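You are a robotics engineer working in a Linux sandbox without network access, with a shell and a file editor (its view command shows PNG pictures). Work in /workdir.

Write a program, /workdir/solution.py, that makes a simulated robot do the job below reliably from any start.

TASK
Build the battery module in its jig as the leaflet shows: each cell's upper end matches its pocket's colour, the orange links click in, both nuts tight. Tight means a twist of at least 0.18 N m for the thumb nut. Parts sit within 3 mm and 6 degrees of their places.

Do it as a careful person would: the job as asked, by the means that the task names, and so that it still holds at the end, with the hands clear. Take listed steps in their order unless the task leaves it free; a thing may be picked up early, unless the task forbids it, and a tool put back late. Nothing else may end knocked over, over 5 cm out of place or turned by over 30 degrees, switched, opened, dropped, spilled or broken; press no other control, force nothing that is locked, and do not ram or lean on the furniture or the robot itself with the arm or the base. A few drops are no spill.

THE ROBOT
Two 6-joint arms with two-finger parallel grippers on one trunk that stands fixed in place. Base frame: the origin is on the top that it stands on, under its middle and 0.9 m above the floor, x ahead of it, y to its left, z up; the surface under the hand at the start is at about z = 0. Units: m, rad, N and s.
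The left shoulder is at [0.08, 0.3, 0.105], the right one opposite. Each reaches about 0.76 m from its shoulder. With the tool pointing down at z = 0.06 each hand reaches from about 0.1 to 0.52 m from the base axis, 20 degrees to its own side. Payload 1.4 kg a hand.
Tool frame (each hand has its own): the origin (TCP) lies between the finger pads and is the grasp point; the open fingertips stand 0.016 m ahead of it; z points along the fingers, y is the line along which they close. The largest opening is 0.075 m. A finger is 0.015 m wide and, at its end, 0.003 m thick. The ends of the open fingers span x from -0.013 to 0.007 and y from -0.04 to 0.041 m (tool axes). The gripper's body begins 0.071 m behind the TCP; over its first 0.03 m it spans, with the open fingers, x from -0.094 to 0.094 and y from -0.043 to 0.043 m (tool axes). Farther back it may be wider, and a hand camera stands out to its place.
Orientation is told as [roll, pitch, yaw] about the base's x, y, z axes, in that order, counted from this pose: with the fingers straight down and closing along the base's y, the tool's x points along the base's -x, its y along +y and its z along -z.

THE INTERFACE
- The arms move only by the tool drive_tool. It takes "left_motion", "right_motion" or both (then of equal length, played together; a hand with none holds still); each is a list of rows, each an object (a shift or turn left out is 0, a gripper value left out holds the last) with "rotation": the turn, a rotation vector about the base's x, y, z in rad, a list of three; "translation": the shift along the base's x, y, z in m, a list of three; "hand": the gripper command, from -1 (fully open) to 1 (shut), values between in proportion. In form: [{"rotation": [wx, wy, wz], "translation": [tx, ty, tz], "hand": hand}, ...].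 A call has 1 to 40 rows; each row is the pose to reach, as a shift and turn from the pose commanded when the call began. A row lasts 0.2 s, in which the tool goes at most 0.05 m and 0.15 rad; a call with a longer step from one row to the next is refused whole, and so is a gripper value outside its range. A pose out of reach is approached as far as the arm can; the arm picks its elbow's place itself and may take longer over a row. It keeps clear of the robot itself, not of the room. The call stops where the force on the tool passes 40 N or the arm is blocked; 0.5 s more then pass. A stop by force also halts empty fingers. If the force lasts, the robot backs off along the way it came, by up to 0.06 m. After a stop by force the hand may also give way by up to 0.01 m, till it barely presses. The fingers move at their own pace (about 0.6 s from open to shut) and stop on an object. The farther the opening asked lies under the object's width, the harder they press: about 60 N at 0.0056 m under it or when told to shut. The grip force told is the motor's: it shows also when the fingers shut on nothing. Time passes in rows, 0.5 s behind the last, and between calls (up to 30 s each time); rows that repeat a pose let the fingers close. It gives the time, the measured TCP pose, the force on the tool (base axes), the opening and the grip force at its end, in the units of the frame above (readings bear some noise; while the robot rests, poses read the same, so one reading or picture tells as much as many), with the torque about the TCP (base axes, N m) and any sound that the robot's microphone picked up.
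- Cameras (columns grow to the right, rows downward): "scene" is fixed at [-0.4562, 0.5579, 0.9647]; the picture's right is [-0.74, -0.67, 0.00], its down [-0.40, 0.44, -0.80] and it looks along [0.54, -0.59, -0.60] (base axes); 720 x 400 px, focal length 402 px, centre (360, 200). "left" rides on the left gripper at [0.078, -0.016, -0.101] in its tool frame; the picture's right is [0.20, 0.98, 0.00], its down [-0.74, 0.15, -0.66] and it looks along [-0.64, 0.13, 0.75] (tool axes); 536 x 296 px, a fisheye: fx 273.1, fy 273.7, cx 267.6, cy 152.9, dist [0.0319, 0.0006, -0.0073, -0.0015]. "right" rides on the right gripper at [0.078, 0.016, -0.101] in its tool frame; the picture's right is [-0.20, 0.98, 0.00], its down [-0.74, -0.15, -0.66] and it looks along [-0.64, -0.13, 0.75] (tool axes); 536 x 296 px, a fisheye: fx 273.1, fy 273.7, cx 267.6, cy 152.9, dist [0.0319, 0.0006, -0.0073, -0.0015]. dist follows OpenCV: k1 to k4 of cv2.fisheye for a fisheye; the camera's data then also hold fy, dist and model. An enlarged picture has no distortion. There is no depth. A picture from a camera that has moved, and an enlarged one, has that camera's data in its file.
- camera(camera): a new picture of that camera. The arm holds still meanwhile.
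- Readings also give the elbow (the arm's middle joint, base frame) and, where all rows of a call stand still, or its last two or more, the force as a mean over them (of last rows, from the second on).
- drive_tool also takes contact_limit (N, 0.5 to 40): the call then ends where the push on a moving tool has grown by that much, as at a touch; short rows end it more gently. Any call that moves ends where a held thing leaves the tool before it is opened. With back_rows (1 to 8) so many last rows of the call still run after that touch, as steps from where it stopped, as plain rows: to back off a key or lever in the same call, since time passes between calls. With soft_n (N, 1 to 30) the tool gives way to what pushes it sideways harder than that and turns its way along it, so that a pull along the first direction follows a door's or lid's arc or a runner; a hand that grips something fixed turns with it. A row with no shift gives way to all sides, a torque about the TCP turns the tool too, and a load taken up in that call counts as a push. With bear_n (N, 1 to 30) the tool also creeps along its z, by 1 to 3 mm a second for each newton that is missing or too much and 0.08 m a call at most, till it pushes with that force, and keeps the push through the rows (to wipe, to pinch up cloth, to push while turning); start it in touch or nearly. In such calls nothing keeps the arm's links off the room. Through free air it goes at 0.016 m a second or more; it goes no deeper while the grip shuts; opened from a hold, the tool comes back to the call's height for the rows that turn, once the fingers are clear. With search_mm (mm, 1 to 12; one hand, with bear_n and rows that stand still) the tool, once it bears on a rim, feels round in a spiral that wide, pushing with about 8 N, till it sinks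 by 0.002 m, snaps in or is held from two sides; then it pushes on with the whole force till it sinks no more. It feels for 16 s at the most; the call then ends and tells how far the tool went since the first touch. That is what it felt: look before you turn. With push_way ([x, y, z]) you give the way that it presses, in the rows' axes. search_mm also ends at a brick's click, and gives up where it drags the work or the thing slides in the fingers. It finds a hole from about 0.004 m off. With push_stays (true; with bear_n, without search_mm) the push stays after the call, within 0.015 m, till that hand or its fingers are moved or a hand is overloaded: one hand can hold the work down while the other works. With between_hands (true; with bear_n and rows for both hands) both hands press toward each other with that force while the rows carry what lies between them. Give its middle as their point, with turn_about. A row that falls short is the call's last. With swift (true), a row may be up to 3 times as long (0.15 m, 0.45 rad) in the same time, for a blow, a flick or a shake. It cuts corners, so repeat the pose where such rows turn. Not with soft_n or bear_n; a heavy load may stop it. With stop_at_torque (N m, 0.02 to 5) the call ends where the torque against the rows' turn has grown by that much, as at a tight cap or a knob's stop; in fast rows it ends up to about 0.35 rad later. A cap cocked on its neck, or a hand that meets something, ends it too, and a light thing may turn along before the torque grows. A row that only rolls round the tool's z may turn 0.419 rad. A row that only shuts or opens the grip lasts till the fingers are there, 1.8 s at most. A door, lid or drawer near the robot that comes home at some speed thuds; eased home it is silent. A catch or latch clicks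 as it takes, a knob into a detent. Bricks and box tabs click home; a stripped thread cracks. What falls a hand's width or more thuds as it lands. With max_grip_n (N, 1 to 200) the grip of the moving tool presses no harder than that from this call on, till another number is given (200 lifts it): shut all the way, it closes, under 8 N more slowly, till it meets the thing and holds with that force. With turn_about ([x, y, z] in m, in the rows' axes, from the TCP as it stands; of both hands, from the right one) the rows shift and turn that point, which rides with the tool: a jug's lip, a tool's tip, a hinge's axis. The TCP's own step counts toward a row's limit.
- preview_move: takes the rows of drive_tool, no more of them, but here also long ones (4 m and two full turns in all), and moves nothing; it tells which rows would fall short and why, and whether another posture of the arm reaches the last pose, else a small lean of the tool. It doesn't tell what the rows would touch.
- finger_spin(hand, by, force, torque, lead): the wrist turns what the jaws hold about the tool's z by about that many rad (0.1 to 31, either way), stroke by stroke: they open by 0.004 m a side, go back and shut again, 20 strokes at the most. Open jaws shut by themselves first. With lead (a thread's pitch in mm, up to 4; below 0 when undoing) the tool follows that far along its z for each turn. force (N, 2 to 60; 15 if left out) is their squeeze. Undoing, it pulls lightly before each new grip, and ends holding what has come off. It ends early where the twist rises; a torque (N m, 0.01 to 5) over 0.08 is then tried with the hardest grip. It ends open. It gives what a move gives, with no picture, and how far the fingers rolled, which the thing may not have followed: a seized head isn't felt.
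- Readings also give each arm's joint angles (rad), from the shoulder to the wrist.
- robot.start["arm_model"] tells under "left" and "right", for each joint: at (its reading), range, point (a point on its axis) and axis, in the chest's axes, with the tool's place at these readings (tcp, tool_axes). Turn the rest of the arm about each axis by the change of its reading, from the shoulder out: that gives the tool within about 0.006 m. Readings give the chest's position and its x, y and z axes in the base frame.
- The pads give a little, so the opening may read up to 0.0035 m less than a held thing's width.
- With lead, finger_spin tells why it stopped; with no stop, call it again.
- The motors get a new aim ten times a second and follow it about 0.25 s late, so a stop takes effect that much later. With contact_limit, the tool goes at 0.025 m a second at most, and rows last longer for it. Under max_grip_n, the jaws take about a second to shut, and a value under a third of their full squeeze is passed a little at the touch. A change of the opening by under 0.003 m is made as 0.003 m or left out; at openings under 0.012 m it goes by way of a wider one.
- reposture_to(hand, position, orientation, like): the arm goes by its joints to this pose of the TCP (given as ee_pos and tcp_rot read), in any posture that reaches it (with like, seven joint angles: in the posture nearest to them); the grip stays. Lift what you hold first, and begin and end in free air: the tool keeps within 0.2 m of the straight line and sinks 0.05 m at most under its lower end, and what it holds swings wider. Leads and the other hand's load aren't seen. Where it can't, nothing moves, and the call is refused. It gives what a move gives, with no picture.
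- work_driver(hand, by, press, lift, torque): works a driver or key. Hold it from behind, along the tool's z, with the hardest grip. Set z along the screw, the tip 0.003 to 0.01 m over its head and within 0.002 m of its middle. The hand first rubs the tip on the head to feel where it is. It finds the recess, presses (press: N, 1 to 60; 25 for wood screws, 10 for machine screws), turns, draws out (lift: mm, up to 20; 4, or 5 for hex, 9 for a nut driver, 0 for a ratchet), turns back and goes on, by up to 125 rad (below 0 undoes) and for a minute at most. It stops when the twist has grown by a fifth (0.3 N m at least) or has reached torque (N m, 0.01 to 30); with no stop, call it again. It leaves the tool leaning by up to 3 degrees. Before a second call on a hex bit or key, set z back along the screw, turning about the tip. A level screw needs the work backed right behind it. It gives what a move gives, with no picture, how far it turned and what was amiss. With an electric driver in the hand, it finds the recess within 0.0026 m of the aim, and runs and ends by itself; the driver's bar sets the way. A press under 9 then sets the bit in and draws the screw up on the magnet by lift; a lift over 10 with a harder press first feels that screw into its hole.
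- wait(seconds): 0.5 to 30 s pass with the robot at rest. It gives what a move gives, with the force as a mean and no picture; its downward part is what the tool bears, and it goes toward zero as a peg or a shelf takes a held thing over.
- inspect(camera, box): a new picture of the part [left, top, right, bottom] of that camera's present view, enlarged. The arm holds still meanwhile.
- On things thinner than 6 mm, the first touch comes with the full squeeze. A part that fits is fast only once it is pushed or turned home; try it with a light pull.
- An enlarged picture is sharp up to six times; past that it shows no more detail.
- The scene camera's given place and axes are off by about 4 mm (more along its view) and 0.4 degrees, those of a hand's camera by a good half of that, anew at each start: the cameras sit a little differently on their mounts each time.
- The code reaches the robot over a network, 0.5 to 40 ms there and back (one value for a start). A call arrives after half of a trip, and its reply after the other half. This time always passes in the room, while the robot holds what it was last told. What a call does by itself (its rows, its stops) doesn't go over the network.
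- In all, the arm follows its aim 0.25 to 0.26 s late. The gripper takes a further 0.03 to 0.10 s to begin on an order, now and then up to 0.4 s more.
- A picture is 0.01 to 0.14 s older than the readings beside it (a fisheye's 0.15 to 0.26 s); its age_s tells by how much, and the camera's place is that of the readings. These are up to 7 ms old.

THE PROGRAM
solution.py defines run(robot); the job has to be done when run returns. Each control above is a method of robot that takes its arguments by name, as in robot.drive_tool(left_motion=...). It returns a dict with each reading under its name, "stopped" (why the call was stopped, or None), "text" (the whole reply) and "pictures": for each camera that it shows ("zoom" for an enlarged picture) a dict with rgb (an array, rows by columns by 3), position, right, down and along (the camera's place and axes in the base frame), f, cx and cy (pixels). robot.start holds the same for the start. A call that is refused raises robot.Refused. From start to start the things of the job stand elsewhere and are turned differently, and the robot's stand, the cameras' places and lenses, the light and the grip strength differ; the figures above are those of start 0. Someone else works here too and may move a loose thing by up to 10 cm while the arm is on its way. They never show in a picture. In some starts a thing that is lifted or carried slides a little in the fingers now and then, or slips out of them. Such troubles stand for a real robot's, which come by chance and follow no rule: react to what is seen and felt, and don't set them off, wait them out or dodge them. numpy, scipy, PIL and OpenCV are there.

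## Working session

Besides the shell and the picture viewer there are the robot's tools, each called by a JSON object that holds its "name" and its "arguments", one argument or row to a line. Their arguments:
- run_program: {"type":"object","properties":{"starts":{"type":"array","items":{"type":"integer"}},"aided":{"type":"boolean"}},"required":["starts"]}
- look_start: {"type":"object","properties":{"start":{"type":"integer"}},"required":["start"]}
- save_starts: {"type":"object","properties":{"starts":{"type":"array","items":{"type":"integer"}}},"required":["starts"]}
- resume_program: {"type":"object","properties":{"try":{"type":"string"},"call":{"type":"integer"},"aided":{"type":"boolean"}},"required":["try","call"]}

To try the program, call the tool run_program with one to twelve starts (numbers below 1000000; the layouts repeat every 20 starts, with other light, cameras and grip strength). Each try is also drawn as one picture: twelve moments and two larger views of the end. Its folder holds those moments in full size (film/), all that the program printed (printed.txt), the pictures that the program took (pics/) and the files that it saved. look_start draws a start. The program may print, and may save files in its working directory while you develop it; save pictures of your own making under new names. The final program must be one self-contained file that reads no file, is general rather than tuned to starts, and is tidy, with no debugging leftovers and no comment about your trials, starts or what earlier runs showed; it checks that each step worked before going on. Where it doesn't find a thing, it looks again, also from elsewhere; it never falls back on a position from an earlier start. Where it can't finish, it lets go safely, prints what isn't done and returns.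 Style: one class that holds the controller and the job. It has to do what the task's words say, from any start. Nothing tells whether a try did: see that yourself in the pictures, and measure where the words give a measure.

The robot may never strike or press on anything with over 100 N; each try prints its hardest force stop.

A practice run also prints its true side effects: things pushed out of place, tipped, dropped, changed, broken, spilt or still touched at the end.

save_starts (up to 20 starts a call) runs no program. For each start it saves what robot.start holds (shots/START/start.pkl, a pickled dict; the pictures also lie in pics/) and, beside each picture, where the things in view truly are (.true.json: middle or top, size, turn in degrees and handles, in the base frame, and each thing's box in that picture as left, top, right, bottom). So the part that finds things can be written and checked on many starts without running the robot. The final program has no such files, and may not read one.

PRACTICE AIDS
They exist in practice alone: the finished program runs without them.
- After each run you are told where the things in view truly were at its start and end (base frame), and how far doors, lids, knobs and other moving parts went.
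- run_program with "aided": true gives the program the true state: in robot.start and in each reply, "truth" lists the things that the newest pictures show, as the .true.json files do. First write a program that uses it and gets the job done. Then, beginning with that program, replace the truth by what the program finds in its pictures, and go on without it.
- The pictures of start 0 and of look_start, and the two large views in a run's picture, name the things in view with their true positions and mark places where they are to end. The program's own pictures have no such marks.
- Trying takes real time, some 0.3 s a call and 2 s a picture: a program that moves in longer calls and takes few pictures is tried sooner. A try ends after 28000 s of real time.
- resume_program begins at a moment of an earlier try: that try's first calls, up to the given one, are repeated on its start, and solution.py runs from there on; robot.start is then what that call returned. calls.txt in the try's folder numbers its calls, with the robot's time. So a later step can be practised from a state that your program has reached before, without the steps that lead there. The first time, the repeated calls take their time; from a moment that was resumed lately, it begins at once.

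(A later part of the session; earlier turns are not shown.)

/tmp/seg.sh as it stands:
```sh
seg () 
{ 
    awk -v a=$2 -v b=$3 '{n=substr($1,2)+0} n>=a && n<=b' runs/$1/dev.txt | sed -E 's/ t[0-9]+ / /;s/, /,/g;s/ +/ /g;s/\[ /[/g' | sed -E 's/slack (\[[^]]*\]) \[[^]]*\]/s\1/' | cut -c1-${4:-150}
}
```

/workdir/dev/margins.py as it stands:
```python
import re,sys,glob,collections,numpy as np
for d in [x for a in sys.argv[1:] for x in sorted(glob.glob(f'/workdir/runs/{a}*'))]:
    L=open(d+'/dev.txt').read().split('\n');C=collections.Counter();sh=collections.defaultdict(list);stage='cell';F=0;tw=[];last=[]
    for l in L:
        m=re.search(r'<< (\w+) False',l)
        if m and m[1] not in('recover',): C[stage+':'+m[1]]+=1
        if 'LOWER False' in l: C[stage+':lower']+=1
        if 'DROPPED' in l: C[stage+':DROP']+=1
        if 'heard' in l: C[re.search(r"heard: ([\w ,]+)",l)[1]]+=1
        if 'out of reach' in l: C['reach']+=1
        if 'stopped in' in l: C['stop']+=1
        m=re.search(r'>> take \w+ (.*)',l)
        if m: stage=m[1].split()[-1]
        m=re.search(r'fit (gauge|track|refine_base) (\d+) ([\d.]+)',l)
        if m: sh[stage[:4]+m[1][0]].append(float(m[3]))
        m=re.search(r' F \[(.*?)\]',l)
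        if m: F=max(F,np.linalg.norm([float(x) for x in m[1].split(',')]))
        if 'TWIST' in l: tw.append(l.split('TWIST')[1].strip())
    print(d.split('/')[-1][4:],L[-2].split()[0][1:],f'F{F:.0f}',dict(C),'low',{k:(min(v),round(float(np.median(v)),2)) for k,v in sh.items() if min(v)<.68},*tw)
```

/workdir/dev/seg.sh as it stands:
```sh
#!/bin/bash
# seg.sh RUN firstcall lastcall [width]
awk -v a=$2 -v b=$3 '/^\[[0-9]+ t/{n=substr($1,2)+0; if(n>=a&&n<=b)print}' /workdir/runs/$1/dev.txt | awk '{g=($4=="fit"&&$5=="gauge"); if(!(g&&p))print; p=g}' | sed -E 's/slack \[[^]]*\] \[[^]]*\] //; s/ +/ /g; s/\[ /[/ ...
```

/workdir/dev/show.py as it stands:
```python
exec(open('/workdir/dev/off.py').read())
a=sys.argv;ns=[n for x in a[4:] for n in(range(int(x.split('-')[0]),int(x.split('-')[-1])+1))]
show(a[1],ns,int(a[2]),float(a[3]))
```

{"name": "run_program", "arguments": {
  "starts": [237,238,239,240,241,242,243,244,245,246,247,248],
  "aided": true
}}

```text
start 237: the program ran to its end; ended at 1821 s after 1190 calls; force stops 0; side effects: none; picture: runs/051_start237/film.png
truly, at the start (base frame, m): module cell middle [0.284, 0.401, 0.045], turned -90.0 degrees; module cell middle [0.284, 0.329, 0.045], turned -90.0 degrees; module cell middle [0.284, 0.365, 0.045], turned -90.0 degrees; module cell middle [0.284, 0.293, 0.045], turned -90.0 degrees; module cell middle [0.284, 0.257, 0.045], turned -90.0 degrees; module cell middle [0.328, 0.401, 0.045], turned -90.0 degrees; module cell middle [0.328, 0.329, 0.045], turned -90.0 degrees; module cell middle [0.328, 0.365, 0.045], turned -90.0 degrees; module cell middle [0.328, 0.293, 0.045], turned -90.0 degrees; module cell middle [0.328, 0.257, 0.045], turned -90.0 degrees; upper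 cell holder middle [0.356, 0.127, 0.018], turned -90.0 degrees; protection board middle [0.386, 0.329, 0.023], turned -90.0 degrees; module lid middle [0.382, -0.214, 0.026], turned -90.0 degrees; cell link middle [0.286, -0.132, 0.019], turned -90.0 degrees; cell link middle [0.286, -0.17, 0.019], turned -90.0 degrees; cell link middle [0.286, -0.208, 0.019], turned -90.0 degrees
truly, at the end (base frame, m): module cell middle [0.273, 0.155, 0.05], turned -90.0 degrees; module cell middle [0.273, 0.072, 0.05], turned -120.0 degrees; module cell middle [0.272, 0.099, 0.05], turned -46.0 degrees; module cell middle [0.24, 0.155, 0.05], turned -90.0 degrees; module cell middle [0.239, 0.072, 0.05], turned -114.0 degrees; module cell middle [0.273, 0.184, 0.05], turned -94.0 degrees; module cell middle [0.24, 0.184, 0.05], turned -93.0 degrees; module cell middle [0.273, 0.128, 0.05], turned -93.0 degrees; module cell middle [0.24, 0.127, 0.05], turned -89.0 degrees; module cell middle [0.239, 0.1, 0.05], turned -5.0 degrees; upper cell holder middle [0.256, 0.128, 0.08], turned -91.0 degrees; protection board middle [0.257, 0.128, 0.097], turned -90.0 degrees; module lid middle [0.256, 0.127, 0.099], turned -91.0 degrees; thumb nut middle [0.256, 0.045, 0.119], turned 130.0 degrees; wheel hub bearing middle [0.32, -0.47, 0.041], slid to 0.0 (shut 0.0, open 0.007); wheel hub middle [0.32, -0.47, 0.019], turned 0.0 degrees
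truly, parts that move: wheel hub bearing slides from 0 (shut) to 7 (open) mm: 0 at the start, 0 to 0 on the way, 0 at the end
The module is built and both nuts are tight.
cpu 89 pics 267

start 238: the program ran to its end; ended at 1563 s after 1021 calls; force stops 0; side effects: none; picture: runs/051_start238/film.png
truly, at the start (base frame, m): module cell middle [0.284, 0.401, 0.045], turned -90.0 degrees; module cell middle [0.284, 0.329, 0.045], turned -90.0 degrees; module cell middle [0.284, 0.365, 0.045], turned -90.0 degrees; module cell middle [0.284, 0.293, 0.045], turned -90.0 degrees; module cell middle [0.284, 0.257, 0.045], turned -90.0 degrees; module cell middle [0.328, 0.401, 0.045], turned -90.0 degrees; module cell middle [0.328, 0.329, 0.045], turned -90.0 degrees; module cell middle [0.328, 0.365, 0.045], turned -90.0 degrees; module cell middle [0.328, 0.293, 0.045], turned -90.0 degrees; module cell middle [0.328, 0.257, 0.045], turned -90.0 degrees; upper cell holder middle [0.356, 0.127, 0.018], turned -90.0 degrees; protection board middle [0.386, 0.329, 0.023], turned -90.0 degrees; module lid middle [0.382, -0.214, 0.026], turned -90.0 degrees; cell link middle [0.286, -0.132, 0.019], turned -90.0 degrees; cell link middle [0.286, -0.17, 0.019], turned -90.0 degrees; cell link middle [0.286, -0.208, 0.019], turned -90.0 degrees
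truly, at the end (base frame, m): module cell middle [0.273, 0.155, 0.05], turned -74.0 degrees; module cell middle [0.273, 0.071, 0.05], turned -120.0 degrees; module cell middle [0.273, 0.099, 0.05], turned -46.0 degrees; module cell middle [0.24, 0.155, 0.05], turned -90.0 degrees; module cell middle [0.239, 0.072, 0.05], turned -84.0 degrees; module cell middle [0.273, 0.183, 0.05], turned -90.0 degrees; module cell middle [0.24, 0.183, 0.05], turned -90.0 degrees; module cell middle [0.273, 0.127, 0.05], turned -91.0 degrees; module cell middle [0.24, 0.128, 0.05], turned -91.0 degrees; module cell middle [0.24, 0.1, 0.05], turned -75.0 degrees; upper cell holder middle [0.256, 0.128, 0.08], turned -90.0 degrees; protection board middle [0.256, 0.127, 0.097], turned -90.0 degrees; module lid middle [0.256, 0.128, 0.099], turned -90.0 degrees; thumb nut middle [0.256, 0.045, 0.119], turned -89.0 degrees; wheel hub bearing middle [0.32, -0.47, 0.041], slid to 0.0 (shut 0.0, open 0.007); wheel hub middle [0.32, -0.47, 0.019], turned 0.0 degrees
truly, parts that move: wheel hub bearing slides from 0 (shut) to 7 (open) mm: 0 at the start, 0 to 0 on the way, 0 at the end
The module is built and both nuts are tight.
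cpu 48 pics 214

start 239: the program ran to its end; ended at 1585 s after 1044 calls; force stops 0; side effects: none; picture: runs/051_start239/film.png
truly, at the start (base frame, m): module cell middle [0.284, 0.401, 0.045], turned -90.0 degrees; module cell middle [0.284, 0.329, 0.045], turned -90.0 degrees; module cell middle [0.284, 0.365, 0.045], turned -90.0 degrees; module cell middle [0.284, 0.293, 0.045], turned -90.0 degrees; module cell middle [0.284, 0.257, 0.045], turned -90.0 degrees; module cell middle [0.328, 0.401, 0.045], turned -90.0 degrees; module cell middle [0.328, 0.329, 0.045], turned -90.0 degrees; module cell middle [0.328, 0.365, 0.045], turned -90.0 degrees; module cell middle [0.328, 0.293, 0.045], turned -90.0 degrees; module cell middle [0.328, 0.257, 0.045], turned -90.0 degrees; upper cell holder middle [0.356, 0.127, 0.018], turned -90.0 degrees; protection board middle [0.386, 0.329, 0.023], turned -90.0 degrees; module lid middle [0.382, -0.214, 0.026], turned -90.0 degrees; cell link middle [0.286, -0.132, 0.019], turned -90.0 degrees; cell link middle [0.286, -0.17, 0.019], turned -90.0 degrees; cell link middle [0.286, -0.208, 0.019], turned -90.0 degrees
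truly, at the end (base frame, m): module cell middle [0.273, 0.156, 0.05], turned -90.0 degrees; module cell middle [0.273, 0.072, 0.05], turned -120.0 degrees; module cell middle [0.272, 0.099, 0.05], turned -47.0 degrees; module cell middle [0.239, 0.156, 0.05], turned -91.0 degrees; module cell middle [0.239, 0.072, 0.05], turned -90.0 degrees; module cell middle [0.273, 0.184, 0.05], turned -90.0 degrees; module cell middle [0.24, 0.183, 0.05], turned -90.0 degrees; module cell middle [0.273, 0.128, 0.05], turned -90.0 degrees; module cell middle [0.24, 0.128, 0.05], turned -91.0 degrees; module cell middle [0.24, 0.1, 0.05], turned -17.0 degrees; upper cell holder middle [0.256, 0.127, 0.08], turned -90.0 degrees; protection board middle [0.255, 0.127, 0.097], turned -90.0 degrees; module lid middle [0.256, 0.128, 0.099], turned -90.0 degrees; thumb nut middle [0.256, 0.045, 0.119], turned -89.0 degrees; wheel hub bearing middle [0.32, -0.47, 0.041], slid to 0.0 (shut 0.0, open 0.007); wheel hub middle [0.32, -0.47, 0.019], turned 0.0 degrees
truly, parts that move: wheel hub bearing slides from 0 (shut) to 7 (open) mm: 0 at the start, 0 to 0 on the way, 0 at the end
The module is built and both nuts are tight.
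cpu 49 pics 216

start 240: the program ran to its end; ended at 1717 s after 1146 calls; force stops 0; side effects: none; picture: runs/051_start240/film.png
truly, at the start (base frame, m): module cell middle [0.284, 0.401, 0.045], turned -90.0 degrees; module cell middle [0.284, 0.329, 0.045], turned -90.0 degrees; module cell middle [0.284, 0.365, 0.045], turned -90.0 degrees; module cell middle [0.284, 0.293, 0.045], turned -90.0 degrees; module cell middle [0.284, 0.257, 0.045], turned -90.0 degrees; module cell middle [0.328, 0.401, 0.045], turned -90.0 degrees; module cell middle [0.328, 0.329, 0.045], turned -90.0 degrees; module cell middle [0.328, 0.365, 0.045], turned -90.0 degrees; module cell middle [0.328, 0.293, 0.045], turned -90.0 degrees; module cell middle [0.328, 0.257, 0.045], turned -90.0 degrees; upper cell holder middle [0.356, 0.127, 0.018], turned -90.0 degrees; protection board middle [0.386, 0.329, 0.023], turned -90.0 degrees; module lid middle [0.382, -0.214, 0.026], turned -90.0 degrees; cell link middle [0.286, -0.132, 0.019], turned -90.0 degrees; cell link middle [0.286, -0.17, 0.019], turned -90.0 degrees; cell link middle [0.286, -0.208, 0.019], turned -90.0 degrees
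truly, at the end (base frame, m): module cell middle [0.273, 0.155, 0.05], turned -90.0 degrees; module cell middle [0.273, 0.071, 0.05], turned -120.0 degrees; module cell middle [0.273, 0.099, 0.05], turned -45.0 degrees; module cell middle [0.24, 0.155, 0.05], turned -90.0 degrees; module cell middle [0.24, 0.071, 0.05], turned -31.0 degrees; module cell middle [0.273, 0.183, 0.05], turned -90.0 degrees; module cell middle [0.239, 0.183, 0.05], turned -90.0 degrees; module cell middle [0.273, 0.127, 0.05], turned -90.0 degrees; module cell middle [0.24, 0.128, 0.05], turned -90.0 degrees; module cell middle [0.24, 0.099, 0.05], turned -1.0 degrees; upper cell holder middle [0.256, 0.128, 0.08], turned -90.0 degrees; protection board middle [0.256, 0.127, 0.097], turned -90.0 degrees; module lid middle [0.257, 0.128, 0.099], turned -90.0 degrees; thumb nut middle [0.256, 0.045, 0.119], turned -26.0 degrees; thumb nut middle [0.256, 0.209, 0.119], turned -178.0 degrees; wheel hub bearing middle [0.32, -0.47, 0.041], slid to 0.0 (shut 0.0, open 0.007)
truly, parts that move: wheel hub bearing slides from 0 (shut) to 7 (open) mm: 0 at the start, 0 to 0 on the way, 0 at the end
The module is built and both nuts are tight.
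cpu 70 pics 254

start 241: the program ran to its end; ended at 1595 s after 1067 calls; force stops 0; side effects: none; picture: runs/051_start241/film.png
truly, at the start (base frame, m): module cell middle [0.284, 0.401, 0.045], turned -90.0 degrees; module cell middle [0.284, 0.329, 0.045], turned -90.0 degrees; module cell middle [0.284, 0.365, 0.045], turned -90.0 degrees; module cell middle [0.284, 0.293, 0.045], turned -90.0 degrees; module cell middle [0.284, 0.257, 0.045], turned -90.0 degrees; module cell middle [0.328, 0.401, 0.045], turned -90.0 degrees; module cell middle [0.328, 0.329, 0.045], turned -90.0 degrees; module cell middle [0.328, 0.365, 0.045], turned -90.0 degrees; module cell middle [0.328, 0.293, 0.045], turned -90.0 degrees; module cell middle [0.328, 0.257, 0.045], turned -90.0 degrees; upper cell holder middle [0.356, 0.127, 0.018], turned -90.0 degrees; protection board middle [0.386, 0.329, 0.023], turned -90.0 degrees; module lid middle [0.382, -0.214, 0.026], turned -90.0 degrees; cell link middle [0.286, -0.132, 0.019], turned -90.0 degrees; cell link middle [0.286, -0.17, 0.019], turned -90.0 degrees; cell link middle [0.286, -0.208, 0.019], turned -90.0 degrees
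truly, at the end (base frame, m): module cell middle [0.272, 0.155, 0.05], turned -91.0 degrees; module cell middle [0.272, 0.071, 0.05], turned -121.0 degrees; module cell middle [0.272, 0.099, 0.05], turned -45.0 degrees; module cell middle [0.24, 0.155, 0.05], turned -90.0 degrees; module cell middle [0.239, 0.071, 0.05], turned -30.0 degrees; module cell middle [0.273, 0.183, 0.05], turned -90.0 degrees; module cell middle [0.24, 0.183, 0.05], turned -91.0 degrees; module cell middle [0.272, 0.127, 0.05], turned -90.0 degrees; module cell middle [0.239, 0.127, 0.05], turned -90.0 degrees; module cell middle [0.239, 0.099, 0.05], turned -1.0 degrees; upper cell holder middle [0.256, 0.127, 0.08], turned -90.0 degrees; protection board middle [0.256, 0.128, 0.097], turned -91.0 degrees; module lid middle [0.256, 0.128, 0.099], turned -90.0 degrees; thumb nut middle [0.256, 0.045, 0.119], turned -78.0 degrees; wheel hub bearing middle [0.32, -0.47, 0.041], slid to 0.0 (shut 0.0, open 0.007); wheel hub middle [0.32, -0.47, 0.019], turned 0.0 degrees
truly, parts that move: wheel hub bearing slides from 0 (shut) to 7 (open) mm: 0 at the start, 0 to 0 on the way, 0 at the end
The module is built and both nuts are tight.
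cpu 51 pics 215

start 242: the program ran to its end; ended at 685 s after 526 calls; force stops 0; side effects: none; picture: runs/051_start242/film.png
truly, at the start (base frame, m): module cell middle [0.284, 0.401, 0.045], turned -90.0 degrees; module cell middle [0.284, 0.329, 0.045], turned -90.0 degrees; module cell middle [0.284, 0.365, 0.045], turned -90.0 degrees; module cell middle [0.284, 0.293, 0.045], turned -90.0 degrees; module cell middle [0.284, 0.257, 0.045], turned -90.0 degrees; module cell middle [0.328, 0.401, 0.045], turned -90.0 degrees; module cell middle [0.328, 0.329, 0.045], turned -90.0 degrees; module cell middle [0.328, 0.365, 0.045], turned -90.0 degrees; module cell middle [0.328, 0.293, 0.045], turned -90.0 degrees; module cell middle [0.328, 0.257, 0.045], turned -90.0 degrees; upper cell holder middle [0.356, 0.127, 0.018], turned -90.0 degrees; protection board middle [0.386, 0.329, 0.023], turned -90.0 degrees; module lid middle [0.382, -0.214, 0.026], turned -90.0 degrees; cell link middle [0.286, -0.132, 0.019], turned -90.0 degrees; cell link middle [0.286, -0.17, 0.019], turned -90.0 degrees; cell link middle [0.286, -0.208, 0.019], turned -90.0 degrees
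truly, at the end (base frame, m): module cell middle [0.272, 0.155, 0.05], turned -88.0 degrees; module cell middle [0.272, 0.071, 0.05], turned -120.0 degrees; module cell middle [0.272, 0.099, 0.05], turned -39.0 degrees; module cell middle [0.239, 0.155, 0.05], turned -88.0 degrees; module cell middle [0.239, 0.071, 0.05], turned -85.0 degrees; module cell middle [0.273, 0.183, 0.05], turned -88.0 degrees; module cell middle [0.239, 0.183, 0.05], turned -89.0 degrees; module cell middle [0.272, 0.127, 0.05], turned -91.0 degrees; module cell middle [0.239, 0.127, 0.05], turned -90.0 degrees; module cell middle [0.239, 0.099, 0.05], turned 0.0 degrees; upper cell holder middle [0.256, 0.127, 0.08], turned -90.0 degrees; protection board middle [0.386, 0.329, 0.023], turned -90.0 degrees; module lid middle [0.382, -0.214, 0.026], turned -90.0 degrees; cell link middle [0.346, -0.006, 0.019], turned 50.0 degrees; cell link middle [0.286, -0.17, 0.019], turned -90.0 degrees; cell link middle [0.287, -0.206, 0.019], turned -92.0 degrees
Stopped, since there is no free place between the hands. Not done: links, board, lid, nuts.
cpu 45 pics 133

start 243: the program ran to its end; ended at 1518 s after 977 calls; force stops 0; side effects: none; picture: runs/051_start243/film.png
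truly, at the start (base frame, m): module cell middle [0.284, 0.401, 0.045], turned -90.0 degrees; module cell middle [0.284, 0.329, 0.045], turned -90.0 degrees; module cell middle [0.284, 0.365, 0.045], turned -90.0 degrees; module cell middle [0.284, 0.293, 0.045], turned -90.0 degrees; module cell middle [0.284, 0.257, 0.045], turned -90.0 degrees; module cell middle [0.328, 0.401, 0.045], turned -90.0 degrees; module cell middle [0.328, 0.329, 0.045], turned -90.0 degrees; module cell middle [0.328, 0.365, 0.045], turned -90.0 degrees; module cell middle [0.328, 0.293, 0.045], turned -90.0 degrees; module cell middle [0.328, 0.257, 0.045], turned -90.0 degrees; upper cell holder middle [0.356, 0.127, 0.018], turned -90.0 degrees; protection board middle [0.386, 0.329, 0.023], turned -90.0 degrees; module lid middle [0.382, -0.214, 0.026], turned -90.0 degrees; cell link middle [0.286, -0.132, 0.019], turned -90.0 degrees; cell link middle [0.286, -0.17, 0.019], turned -90.0 degrees; cell link middle [0.286, -0.208, 0.019], turned -90.0 degrees
truly, at the end (base frame, m): module cell middle [0.273, 0.155, 0.05], turned -91.0 degrees; module cell middle [0.273, 0.071, 0.05], turned -121.0 degrees; module cell middle [0.272, 0.099, 0.05], turned -46.0 degrees; module cell middle [0.24, 0.156, 0.05], turned -91.0 degrees; module cell middle [0.239, 0.072, 0.05], turned -91.0 degrees; module cell middle [0.273, 0.183, 0.05], turned -90.0 degrees; module cell middle [0.24, 0.183, 0.05], turned -91.0 degrees; module cell middle [0.273, 0.127, 0.05], turned -91.0 degrees; module cell middle [0.24, 0.128, 0.05], turned -91.0 degrees; module cell middle [0.239, 0.1, 0.05], turned -72.0 degrees; upper cell holder middle [0.256, 0.127, 0.08], turned -90.0 degrees; protection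 board middle [0.255, 0.127, 0.097], turned -90.0 degrees; module lid middle [0.256, 0.128, 0.099], turned -90.0 degrees; thumb nut middle [0.256, 0.045, 0.119], turned -94.0 degrees; thumb nut middle [0.256, 0.209, 0.119], turned -95.0 degrees; wheel hub bearing middle [0.32, -0.47, 0.041], slid to 0.0 (shut 0.0, open 0.007)
truly, parts that move: wheel hub bearing slides from 0 (shut) to 7 (open) mm: 0 at the start, 0 to 0 on the way, 0 at the end
The module is built and both nuts are tight.
cpu 56 pics 211

start 244: the program ran to its end; ended at 1602 s after 1036 calls; force stops 0; side effects: none; picture: runs/051_start244/film.png
truly, at the start (base frame, m): module cell middle [0.284, 0.401, 0.045], turned -90.0 degrees; module cell middle [0.284, 0.329, 0.045], turned -90.0 degrees; module cell middle [0.284, 0.365, 0.045], turned -90.0 degrees; module cell middle [0.284, 0.293, 0.045], turned -90.0 degrees; module cell middle [0.284, 0.257, 0.045], turned -90.0 degrees; module cell middle [0.328, 0.401, 0.045], turned -90.0 degrees; module cell middle [0.328, 0.329, 0.045], turned -90.0 degrees; module cell middle [0.328, 0.365, 0.045], turned -90.0 degrees; module cell middle [0.328, 0.293, 0.045], turned -90.0 degrees; module cell middle [0.328, 0.257, 0.045], turned -90.0 degrees; upper cell holder middle [0.356, 0.127, 0.018], turned -90.0 degrees; protection board middle [0.386, 0.329, 0.023], turned -90.0 degrees; module lid middle [0.382, -0.214, 0.026], turned -90.0 degrees; cell link middle [0.286, -0.132, 0.019], turned -90.0 degrees; cell link middle [0.286, -0.17, 0.019], turned -90.0 degrees; cell link middle [0.286, -0.208, 0.019], turned -90.0 degrees
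truly, at the end (base frame, m): module cell middle [0.273, 0.155, 0.05], turned -89.0 degrees; module cell middle [0.272, 0.072, 0.05], turned -119.0 degrees; module cell middle [0.272, 0.1, 0.05], turned -45.0 degrees; module cell middle [0.239, 0.155, 0.05], turned -89.0 degrees; module cell middle [0.239, 0.072, 0.05], turned -29.0 degrees; module cell middle [0.273, 0.183, 0.05], turned -89.0 degrees; module cell middle [0.24, 0.184, 0.05], turned -89.0 degrees; module cell middle [0.273, 0.128, 0.05], turned -88.0 degrees; module cell middle [0.239, 0.128, 0.05], turned -90.0 degrees; module cell middle [0.239, 0.099, 0.05], turned -1.0 degrees; upper cell holder middle [0.255, 0.128, 0.08], turned -90.0 degrees; protection board middle [0.255, 0.128, 0.097], turned -90.0 degrees; module lid middle [0.256, 0.128, 0.099], turned -90.0 degrees; thumb nut middle [0.256, 0.045, 0.119], turned -88.0 degrees; wheel hub bearing middle [0.32, -0.47, 0.041], slid to 0.0 (shut 0.0, open 0.007); wheel hub middle [0.32, -0.47, 0.019], turned 0.0 degrees
truly, parts that move: wheel hub bearing slides from 0 (shut) to 7 (open) mm: 0 at the start, 0 to 0 on the way, 0 at the end
The module is built and both nuts are tight.
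cpu 65 pics 215

start 245: the program ran to its end; ended at 1630 s after 1066 calls; force stops 0; side effects: none; picture: runs/051_start245/film.png
truly, at the start (base frame, m): module cell middle [0.284, 0.401, 0.045], turned -90.0 degrees; module cell middle [0.284, 0.329, 0.045], turned -90.0 degrees; module cell middle [0.284, 0.365, 0.045], turned -90.0 degrees; module cell middle [0.284, 0.293, 0.045], turned -90.0 degrees; module cell middle [0.284, 0.257, 0.045], turned -90.0 degrees; module cell middle [0.328, 0.401, 0.045], turned -90.0 degrees; module cell middle [0.328, 0.329, 0.045], turned -90.0 degrees; module cell middle [0.328, 0.365, 0.045], turned -90.0 degrees; module cell middle [0.328, 0.293, 0.045], turned -90.0 degrees; module cell middle [0.328, 0.257, 0.045], turned -90.0 degrees; upper cell holder middle [0.356, 0.127, 0.018], turned -90.0 degrees; protection board middle [0.386, 0.329, 0.023], turned -90.0 degrees; module lid middle [0.382, -0.214, 0.026], turned -90.0 degrees; cell link middle [0.286, -0.132, 0.019], turned -90.0 degrees; cell link middle [0.286, -0.17, 0.019], turned -90.0 degrees; cell link middle [0.286, -0.208, 0.019], turned -90.0 degrees
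truly, at the end (base frame, m): module cell middle [0.273, 0.156, 0.05], turned -90.0 degrees; module cell middle [0.273, 0.071, 0.05], turned -121.0 degrees; module cell middle [0.272, 0.099, 0.05], turned -48.0 degrees; module cell middle [0.24, 0.155, 0.05], turned -92.0 degrees; module cell middle [0.239, 0.072, 0.05], turned -91.0 degrees; module cell middle [0.273, 0.184, 0.05], turned -91.0 degrees; module cell middle [0.24, 0.184, 0.05], turned -94.0 degrees; module cell middle [0.272, 0.127, 0.05], turned -91.0 degrees; module cell middle [0.24, 0.128, 0.05], turned -91.0 degrees; module cell middle [0.24, 0.1, 0.05], turned 0.0 degrees; upper cell holder middle [0.255, 0.127, 0.08], turned -90.0 degrees; protection board middle [0.256, 0.127, 0.097], turned -90.0 degrees; module lid middle [0.256, 0.128, 0.099], turned -90.0 degrees; thumb nut middle [0.256, 0.045, 0.119], turned -179.0 degrees; wheel hub bearing middle [0.32, -0.47, 0.041], slid to 0.0 (shut 0.0, open 0.007); wheel hub middle [0.32, -0.47, 0.019], turned 0.0 degrees
truly, parts that move: wheel hub bearing slides from 0 (shut) to 7 (open) mm: 0 at the start, 0 to 0 on the way, 0 at the end
The module is built and both nuts are tight.
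cpu 51 pics 223

start 246: the program ran to its end; ended at 1563 s after 1015 calls; force stops 0; side effects: none; picture: runs/051_start246/film.png
truly, at the start (base frame, m): module cell middle [0.284, 0.401, 0.045], turned -90.0 degrees; module cell middle [0.284, 0.329, 0.045], turned -90.0 degrees; module cell middle [0.284, 0.365, 0.045], turned -90.0 degrees; module cell middle [0.284, 0.293, 0.045], turned -90.0 degrees; module cell middle [0.284, 0.257, 0.045], turned -90.0 degrees; module cell middle [0.328, 0.401, 0.045], turned -90.0 degrees; module cell middle [0.328, 0.329, 0.045], turned -90.0 degrees; module cell middle [0.328, 0.365, 0.045], turned -90.0 degrees; module cell middle [0.328, 0.293, 0.045], turned -90.0 degrees; module cell middle [0.328, 0.257, 0.045], turned -90.0 degrees; upper cell holder middle [0.356, 0.127, 0.018], turned -90.0 degrees; protection board middle [0.386, 0.329, 0.023], turned -90.0 degrees; module lid middle [0.382, -0.214, 0.026], turned -90.0 degrees; cell link middle [0.286, -0.132, 0.019], turned -90.0 degrees; cell link middle [0.286, -0.17, 0.019], turned -90.0 degrees; cell link middle [0.286, -0.208, 0.019], turned -90.0 degrees
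truly, at the end (base frame, m): module cell middle [0.273, 0.155, 0.05], turned -91.0 degrees; module cell middle [0.272, 0.071, 0.05], turned -120.0 degrees; module cell middle [0.273, 0.099, 0.05], turned -42.0 degrees; module cell middle [0.24, 0.155, 0.05], turned -92.0 degrees; module cell middle [0.239, 0.071, 0.05], turned -32.0 degrees; module cell middle [0.273, 0.183, 0.05], turned -93.0 degrees; module cell middle [0.24, 0.183, 0.05], turned -93.0 degrees; module cell middle [0.273, 0.127, 0.05], turned -92.0 degrees; module cell middle [0.24, 0.127, 0.05], turned -90.0 degrees; module cell middle [0.239, 0.099, 0.05], turned -77.0 degrees; upper cell holder middle [0.256, 0.128, 0.08], turned -90.0 degrees; protection board middle [0.255, 0.128, 0.097], turned -90.0 degrees; module lid middle [0.256, 0.126, 0.099], turned -90.0 degrees; thumb nut middle [0.256, 0.045, 0.119], turned -76.0 degrees; thumb nut middle [0.256, 0.209, 0.119], turned 166.0 degrees; wheel hub bearing middle [0.32, -0.47, 0.041], slid to 0.0 (shut 0.0, open 0.007)
truly, parts that move: wheel hub bearing slides from 0 (shut) to 7 (open) mm: 0 at the start, 0 to 0 on the way, 0 at the end
The module is built and both nuts are tight.
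cpu 50 pics 213

start 247: the program ran to its end; ended at 1523 s after 991 calls; force stops 0; side effects: none; picture: runs/051_start247/film.png
truly, at the start (base frame, m): module cell middle [0.284, 0.401, 0.045], turned -90.0 degrees; module cell middle [0.284, 0.329, 0.045], turned -90.0 degrees; module cell middle [0.284, 0.365, 0.045], turned -90.0 degrees; module cell middle [0.284, 0.293, 0.045], turned -90.0 degrees; module cell middle [0.284, 0.257, 0.045], turned -90.0 degrees; module cell middle [0.328, 0.401, 0.045], turned -90.0 degrees; module cell middle [0.328, 0.329, 0.045], turned -90.0 degrees; module cell middle [0.328, 0.365, 0.045], turned -90.0 degrees; module cell middle [0.328, 0.293, 0.045], turned -90.0 degrees; module cell middle [0.328, 0.257, 0.045], turned -90.0 degrees; upper cell holder middle [0.356, 0.127, 0.018], turned -90.0 degrees; protection board middle [0.386, 0.329, 0.023], turned -90.0 degrees; module lid middle [0.382, -0.214, 0.026], turned -90.0 degrees; cell link middle [0.286, -0.132, 0.019], turned -90.0 degrees; cell link middle [0.286, -0.17, 0.019], turned -90.0 degrees; cell link middle [0.286, -0.208, 0.019], turned -90.0 degrees
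truly, at the end (base frame, m): module cell middle [0.272, 0.155, 0.05], turned -90.0 degrees; module cell middle [0.272, 0.071, 0.05], turned -120.0 degrees; module cell middle [0.273, 0.099, 0.05], turned -45.0 degrees; module cell middle [0.24, 0.156, 0.05], turned -90.0 degrees; module cell middle [0.239, 0.071, 0.05], turned -86.0 degrees; module cell middle [0.273, 0.183, 0.05], turned -91.0 degrees; module cell middle [0.24, 0.183, 0.05], turned -87.0 degrees; module cell middle [0.272, 0.127, 0.05], turned -90.0 degrees; module cell middle [0.239, 0.128, 0.05], turned -90.0 degrees; module cell middle [0.239, 0.099, 0.05], turned -76.0 degrees; upper cell holder middle [0.256, 0.128, 0.08], turned -90.0 degrees; protection board middle [0.255, 0.128, 0.097], turned -90.0 degrees; module lid middle [0.256, 0.128, 0.099], turned -90.0 degrees; thumb nut middle [0.256, 0.045, 0.119], turned 171.0 degrees; wheel hub bearing middle [0.32, -0.47, 0.041], slid to 0.0 (shut 0.0, open 0.007); wheel hub middle [0.32, -0.47, 0.019], turned 0.0 degrees
truly, parts that move: wheel hub bearing slides from 0 (shut) to 7 (open) mm: 0 at the start, 0 to 0 on the way, 0 at the end
The module is built and both nuts are tight.
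cpu 53 pics 214

start 248: the program ran to its end; ended at 1559 s after 1034 calls; force stops 0; side effects: none; picture: runs/051_start248/film.png
truly, at the start (base frame, m): module cell middle [0.284, 0.401, 0.045], turned -90.0 degrees; module cell middle [0.284, 0.329, 0.045], turned -90.0 degrees; module cell middle [0.284, 0.365, 0.045], turned -90.0 degrees; module cell middle [0.284, 0.293, 0.045], turned -90.0 degrees; module cell middle [0.284, 0.257, 0.045], turned -90.0 degrees; module cell middle [0.328, 0.401, 0.045], turned -90.0 degrees; module cell middle [0.328, 0.329, 0.045], turned -90.0 degrees; module cell middle [0.328, 0.365, 0.045], turned -90.0 degrees; module cell middle [0.328, 0.293, 0.045], turned -90.0 degrees; module cell middle [0.328, 0.257, 0.045], turned -90.0 degrees; upper cell holder middle [0.356, 0.127, 0.018], turned -90.0 degrees; protection board middle [0.386, 0.329, 0.023], turned -90.0 degrees; module lid middle [0.382, -0.214, 0.026], turned -90.0 degrees; cell link middle [0.286, -0.132, 0.019], turned -90.0 degrees; cell link middle [0.286, -0.17, 0.019], turned -90.0 degrees; cell link middle [0.286, -0.208, 0.019], turned -90.0 degrees
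truly, at the end (base frame, m): module cell middle [0.272, 0.155, 0.05], turned -90.0 degrees; module cell middle [0.273, 0.071, 0.05], turned -117.0 degrees; module cell middle [0.272, 0.099, 0.05], turned -44.0 degrees; module cell middle [0.24, 0.155, 0.05], turned -89.0 degrees; module cell middle [0.239, 0.071, 0.05], turned -92.0 degrees; module cell middle [0.273, 0.183, 0.05], turned -90.0 degrees; module cell middle [0.24, 0.183, 0.05], turned -89.0 degrees; module cell middle [0.273, 0.127, 0.05], turned -89.0 degrees; module cell middle [0.24, 0.127, 0.05], turned -89.0 degrees; module cell middle [0.24, 0.099, 0.05], turned 4.0 degrees; upper cell holder middle [0.257, 0.128, 0.08], turned -90.0 degrees; protection board middle [0.257, 0.127, 0.097], turned -90.0 degrees; module lid middle [0.257, 0.126, 0.099], turned -90.0 degrees; thumb nut middle [0.256, 0.045, 0.119], turned -172.0 degrees; thumb nut middle [0.256, 0.209, 0.119], turned -179.0 degrees; wheel hub bearing middle [0.32, -0.47, 0.041], slid to 0.0 (shut 0.0, open 0.007)
truly, parts that move: wheel hub bearing slides from 0 (shut) to 7 (open) mm: 0 at the start, 0 to 0 on the way, 0 at the end
The module is built and both nuts are tight.
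cpu 63 pics 217
```

```bash
cd /workdir; python3 dev/margins.py 051_ | cut -c1-230; grep -E "PLAN|DROPPED|<< take False|>> shift|noticed" runs/051_start242/dev.txt | sed -E 's/ t[0-9]+ / /;s/, /,/g' | awk '{n=substr($1,2)+0} n>315' | cut -c1-235
```

```text
start237 1190 F19 {'snap': 5, 'nut:DROP': 1, 'nut:take': 6} low {'cellr': (0.64, 0.97), 'boarg': (0.67, 0.9), 'nutt': (0.43, 0.97), 'nutg': (0.33, 0.91)} 0.34 0.27 0.45
start238 1021 F23 {'snap': 5} low {'cellg': (0.39, 0.88), 'cellr': (0.6, 0.92), 'boarg': (0.67, 0.89)} 0.27 0.33 0.32
start239 1044 F25 {'snap': 5, 'lid:DROP': 1} low {'cellr': (0.62, 0.97)} 0.34 0.34 0.46
start240 1146 F24 {'snap': 5, 'nut:DROP': 1} low {} 0.27 0.37 0.39
start241 1067 F25 {'snap': 5} low {'cellr': (0.62, 0.94)} 0.29 0.36 0.35
start242 526 F34 {'link:let_go': 1, 'link:insert_link': 2, 'link:take': 3, 'link:press_link': 1, 'stop': 1} low {'cellr': (0.64, 0.93), 'linkt': (0.3, 0.7), 'linkg': (0.59, 0.71)}
start243 977 F23 {'snap': 5} low {'cellr': (0.63, 0.98)} 0.33 0.26 0.42
start244 1036 F24 {'holder:DROP': 1, 'link:take': 1, 'snap': 5} low {'cellr': (0.64, 0.93), 'linkt': (0.1, 0.96)} 0.28 0.43 0.36
start245 1066 F20 {'snap': 5, 'lid:lower': 5} low {'cellg': (0.51, 0.93), 'cellr': (0.62, 0.93)} 0.32 0.31 0.33
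start246 1015 F23 {'snap': 5} low {'cellg': (0.47, 0.91), 'cellr': (0.67, 0.94)} 0.34 0.30 0.32
start247 991 F28 {'snap': 5, 'nut:DROP': 1} low {'cellr': (0.63, 0.97)} 0.57 0.26 0.38
start248 1034 F27 {'snap': 5, 'link:take': 1} low {'cellr': (0.65, 0.94), 'linkt': (0.06, 0.95)} 0.26 0.33 0.26
[323 p82] noticed upp(341,128,0)
[347 p89] >> shift link right
[351 p90] noticed lin(273,-170,1) lin(273,-132,0) lin(273,-209,1) thu(211,-185,1) thu(211,-137,1)
[365 p93] noticed 
[374 p95] noticed lin(328,-16,1)
[397 p99] PLAN link [240,71,85,-1,0,0] ('left',[240,71,105,0,-1,-90],()) 0.0
[397 p99] >> shift link left
[400 p100] noticed 
[401 p101] << take False
[403 p102] noticed 
[405 p103] noticed lin(247,56,67)ASTRAY[-1,-3,-6]
[405 p103] PLAN link [247,56,79,-1,-3,-6] None 0.0
[407 p104] noticed lin(245,55,69)ASTRAY[-2,1,-6]
[407 p104] PLAN link [245,55,81,-2,1,-6] ('right',[245,55,102,1,2,84],()) 0.0
[407 p104] >> shift link right
[410 p105] noticed 
[427 p110] noticed lin(272,-170,1) thu(210,-184,0) thu(210,-136,0)
[436 p112] noticed lin(270,-213,1) lin(270,-174,1) lin(236,-74,-0) thu(207,-189,-0) thu(207,-140,-0)
[473 p117] PLAN link [240,74,85,0,0,1] ('left',[240,74,105,0,0,-89],()) 0.0
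[473 p117] >> shift link left
[476 p118] noticed 
[493 p123] noticed 
[502 p126] noticed lin(331,-7,13)ASTRAY[180,0,-40]
[502 p126] << take False
[502 p126] PLAN link [331,-7,25,180,0,-40] ('left',[326,-14,30,0,33,-130],([282,-84,25,106,0,84],[279,-84,34,0,-41,-6],4)) 0.5
[502 p126] >> shift link left 
[505 p128] noticed lin(329,-8,13)ASTRAY[180,0,-40] lin(312,-123,97)ASTRAY[0,1,90]
[505 p128] << take False
[505 p128] PLAN link [270,-213,13,0,0,0] ('right',[270,-213,34,0,0,0],()) 0.0
[505 p128] >> shift link right
[509 p130] noticed lin(273,-170,0)ASTRAY[0,0,0] lin(274,-246,-1) lin(274,-284,-1) lin(271,-207,5)ASTRAY[1,11,0] lid(370,-213,-1)ASTRAY[0,0,1] thu(211,-184,1) thu(211,-137,1)
```

```bash
cd /workdir; . /tmp/seg.sh; seg 051_start242 372 398 140; seg 051_start242 436 474 140 | grep -v "^\S* \S* l [0-9]* .* w 6[0-9]" | tail -42; python3 dev/show.py 051_start242 4 0.75 96 97 98 99 102 114 115 116
```

```text
[372 p94] r 18 [250.2 -380.6 167.4] [-0.1 -0. 22.3] s[-0.2 0.6 0.6] F [-0.7,0.9,-1.1] w 66.2 0.0 
[373 p94] l 18 [334. -15.9 159.2] [4.9 -0.9 -129.9] s[-4.4 6. -3.9] F [-5.2,8.4,-6.0] w 74.2 0.0 
[374 p95] noticed lin(328,-16,1)
[375 p95] l 10 [329.8 -14.6 51.5] [-0. 0.1 -130. ] s[-1.4 -1.7 -2.3] F [0.2,-0.2,0.4] w 65.8 0.1 
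[376 p95] l 2 [327.7 -15.6 49. ] [-0.1 0.1 -130. ] s[-0.7 -2.2 -2.1] F [0.3,-0.5,0.0] w 65.8 0.0 
[377 p96] fit track 78 0.97 d [-0.8 1.4 0.6] [-0. -0. -0.2]
[377 p96] fit track 78 0.97 d [-0.8 1.4 0.6] [-0. 0. -0.2]
[378 p96] l 4 [327.3 -14.5 36. ] [-0. 0.1 -130.1] s[0.4 -0.3 -2.1] F [-1.5,0.9,-0.3] w 65.8 0.0 
[379 p96] l 2 [327.9 -14.8 34.9] [-0. 0.1 -130.2] s[0.1 -0.4 -3.3] F [-0.9,0.7,0.5] w 65.8 0.1 
[380 p97] fit track 77 0.96 d [0.4 0.7 0.1] [-0. 0. 0.]
[380 p97] fit track 77 0.96 d [0.4 0.8 0.1] [-0. 0. 0.]
[381 p97] l 2 [328.1 -13.9 33.5] [-0.1 0.1 -130.2] s[0. -0.5 -2.9] F [0.5,-0.5,1.6] w 65.8 0.0 
[382 p97] l 2 [327.9 -14.2 30.1] [-0. -0.2 -130.5] s[0.1 -0.2 0.4] F [-0.3,-0.8,1.3] w 51.2 25.9 {'max_grip_n': 30} 
[383 p97] l 6 [328.1 -13.7 56.3] [-0.4 -0.1 -130.4] s[-0.2 -0.4 3.9] F [0.4,-0.8,-1.2] w 51.2 26.4 
[383 p97] << take True
[383 p97] >> insert_link
[384 p97] l 5 [326.2 -10.7 130.7] [-0.3 -0.2 -130.5] s[1.8 -3. -0.7] F [-1.6,3.4,-1.4] w 51.2 26.4 
[385 p97] l 8 [240.2 71.9 158.5] [-0.5 0.1 -90.3] s[0.6 -1.3 -0.9] F [-0.3,0.0,-0.7] w 51.2 26.6 
[386 p97] l 6 [239.4 72. 107.5] [-0.5 -0. -90.2] s[1.5 -1.3 -0.2] F [0.5,-0.7,0.2] w 51.2 26.4 
[387 p97] l 2 [240.5 70.9 106.8] [-0.2 -0.3 -90.1] s[1.8 -1.5 0.1] F [0.2,-0.1,0.1] w 51.2 26.4 
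[388 p98] fit gauge 52 0.9 d [0.1 1.1 -0.3] [2.1 -0.2 0. ]
[388 p98] fit refine_base 136 1.0 d [-0.8 -0.5 -0.1] [-0.2 0. -0.3]
[389 p98] l 2 [239.9 68.8 106.2] [-0. -1.9 -90.4] s[1.7 -0.3 1. ] F [0.3,-0.6,-0.4] w 51.2 26.3 
[390 p98] l 2 [240.4 70.7 107.3] [-0.1 -2.3 -90.3] s[1.1 -1.1 1.2] F [0.3,-1.4,-0.4] w 51.2 26.2 
[391 p98] l 2 [240.1 70.7 107.1] [-0.4 -2.6 -90.2] s[0.8 -1.8 1.6] F [-0.1,0.6,-1.6] w 51.2 26.3 
[392 p98] l 2 [239.7 69.1 109. ] [-0.5 -2.5 -90.6] s[1. -0.8 0.2] F [-2.9,4.6,-2.5] w 51.2 26.2 
[393 p98] l 2 [240.4 70.2 107.9] [-0.3 -2. -90.4] s[0.4 -1.1 -0. ] F [0.7,-0.8,-0.8] w 51.2 26.4 
[394 p98] l 6 [240.4 70.8 102.8] [-0.3 -2.3 -90.4] s[-0.5 -0.8 -4.2] F [1.5,-2.1,4.4] w 51.2 26.6 
[394 p98] LOWER True ('link',np.float64(1.7))
[394 p98] >> let_go
[395 p98] l 2 [239.9 70.7 102.3] [0.1 -2.6 -90.3] s[-0. -0.7 -3.9] F [0.0,0.0,2.0] w 66.2 0.1 
[396 p98] l 6 [240.2 72.8 130. ] [-0.3 -2.1 -90.4] s[-0.4 -2.1 2.5] F [-1.2,-0.3,-0.9] w 66.2 0.1 
[397 p99] fit track 28 0.35 d [-2.2 0.7 0.1] [0. 0. 4.5]
[397 p99] fit track 24 0.3 d [2.6 0.7 -0.5] [0. 0. 4.6]
[397 p99] << let_go False
[397 p99] << insert_link False
[397 p99] >> survey 
[397 p99] << survey 
[397 p99] PLAN link [240,71,85,-1,0,0] ('left',[240,71,105,0,-1,-90],()) 0.0
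[397 p99] >> shift link left
[397 p99] >> take left link
[398 p99] l 3 [239.8 73.5 156.5] [-0.2 -2.1 -90.4] s[0.3 -0.7 -0.2] F [-1.8,0.9,-1.4] w 66.2 0.0 
[445 p114] l 5 [234.5 -71. 119.1] [-0.4 -0. -152. ] s[0. -1.2 -0.9] F [-0.8,2.8,-1.2] w 51.2 26.1 
[446 p114] l 11 [238.2 69.6 160.6] [-0.3 0.3 -90.8] s[1.7 1.2 1.2] F [0.6,-2.5,0.4] w 51.2 25.7 
[447 p114] l 6 [238.2 69.6 111.5] [-0.3 0.3 -90.6] s[1.7 1.2 -0.3] F [0.5,-0.8,0.6] w 51.2 25.3 
[448 p114] l 2 [239.8 71.3 110. ] [-0.3 0.2 -90.2] s[1.7 0.5 0.8] F [-1.6,1.9,-1.6] w 51.2 25.7 
[449 p114] l 2 [239.3 71. 110.2] [-0.3 0.2 -90.2] s[2.2 0.3 1.7] F [-0.8,0.7,-1.0] w 51.2 25.5 
[450 p114] l 2 [240.1 70.9 111. ] [0.2 -0.3 -90.3] s[1.9 0.1 1.7] F [-0.3,0.3,-0.5] w 51.2 25.8 
[451 p115] fit gauge 35 0.59 d [1.3 0.3 -0.6] [0.5 0.9 -0.5]
[451 p115] fit refine_base 143 1.0 d [0.2 1.2 -0.1] [0. 0. 0.2]
[452 p115] l 4 [239.4 69.9 113.9] [-0.2 13.1 -90.1] s[0.8 -0.4 -0.1] F [-0.8,1.8,-0.9] w 51.2 26.0 
[453 p115] l 2 [240.4 70. 113.6] [0.5 13.5 -90.1] s[0.6 -1. 0.3] F [-0.8,1.9,-1.0] w 51.2 26.1 
[454 p116] fit gauge 43 0.73 d [-1.2 -0.1 0.3] [0. -0.4 -0.1]
[454 p116] fit refine_base 151 0.96 d [-1.4 0.6 0.5] [0.1 0. -0.3]
[455 p116] l 2 [240.2 69.7 113.6] [-0.3 13.4 -90.1] s[0.2 -0.7 0.7] F [-1.0,1.2,0.2] w 51.2 25.9 
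[456 p116] l 5 [239.2 70.3 105.5] [-0.3 13.6 -90.1] s[0.6 -0.3 -0.5] F [0.5,0.7,0.8] w 51.2 25.6 
[456 p116] LOWER True ('link',np.float64(-2.1))
[456 p116] >> let_go
[459 p117] fit track 51 0.64 d [1.6 1.5 -0.2] [0. -0. 1.2]
[459 p117] fit track 50 0.62 d [1.6 1.4 -0.2] [0. -0. 1.]
[459 p117] << let_go True
[459 p117] >> press_link link
[460 p117] l 16 [238.8 75.3 137.9] [-0.4 0.4 0.8] s[1.1 -1.6 0.3] F [0.3,-1.3,1.2] w 0.0 0.1 
[461 p117] l 4 [239. 74.4 117.3] [-0.2 0. 0.9] s[1. -0.8 0.8] F [-0.6,0.2,-0.4] w 0.0 0.1 
[462 p117] l 2 [240.2 73.4 118.9] [-0.4 -0. 0.9] s[0.7 -0.5 0. ] F [-1.2,1.9,-0.3] w 0.0 0.1 
[463 p117] l 4 [239.2 74.4 112.9] [-0.1 0.2 0.9] s[0.8 -0.7 0.2] F [-0.8,0.2,0.1] w 0.0 0.0 
[464 p117] l 6 [239.1 74. 111.5] [-0.9 -0.4 0.9] s[0.9 -0.3 1.3] F [2.9,-1.1,10.2] w 0.0 0.2 {'bear_n': 12} 
[465 p117] l 6 [238.6 73.9 110.7] [-2.1 -0.9 0.9] s[1.3 -0.3 1.9] F [2.7,0.4,17.1] w 0.0 0.7 {'bear_n': 20} 
[466 p117] l 6 [238.4 74. 109.8] [-2.8 -1.4 0.9] s[1.5 -0.4 2.5] F [-0.1,3.5,23.0] w 0.0 0.4 {'bear_n': 25} 
[467 p117] l 6 [237.4 75.2 105.6] [-2.8 -1.3 0.9] s[2.5 -1.5 6.7] F [1.0,4.1,28.2] w 0.0 0.7 {'bear_n': 30} 
[468 p117] l 5 [237.1 75. 104.7] [-2.9 -1.3 0.9] s[2.8 -1.4 3.6] F [-0.2,3.3,29.2] w 0.0 1.2 
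[469 p117] l 5 [237.1 75. 104.5] [-3.6 -1.3 1. ] s[2.8 -1.4 -0.3] F [1.4,5.2,32.5] w 0.0 0.8 
[470 p117] l 5 [236.9 74.9 104.2] [-3.8 -1.4 1. ] s[2.9 -1.3 -4.1] F [1.0,6.1,33.5] w 0.0 0.4 
[471 p117] l 7 [238.5 73.4 111.2] [-1.7 -0.6 1. ] s[1.4 0.3 36.5] F [-2.2,5.1,6.4] w 0.0 0.4 
[472 p117] l 6 [242.6 71. 133. ] [0.9 1. 0.9] s[-2.6 2.7 15.5] F [-1.5,0.8,-1.0] w 0.0 0.0 
[473 p117] l 4 [241. 73.8 147.2] [0.7 -0.1 0.9] s[-1. -0.1 1. ] F [0.3,-0.1,-1.5] w 0.0 0.1 
[473 p117] << press_link False
[473 p117] << insert_link False
[473 p117] >> survey 
[473 p117] << survey 
[473 p117] PLAN link [240,74,85,0,0,1] ('left',[240,74,105,0,0,-89],()) 0.0
[473 p117] >> shift link left
[473 p117] >> take left link
[474 p117] l 3 [240.4 75.1 156. ] [0.7 -0.2 1. ] s[0.7 -1.3 0.4] F [0.9,-0.3,-0.3] w 0.0 0.0 
```

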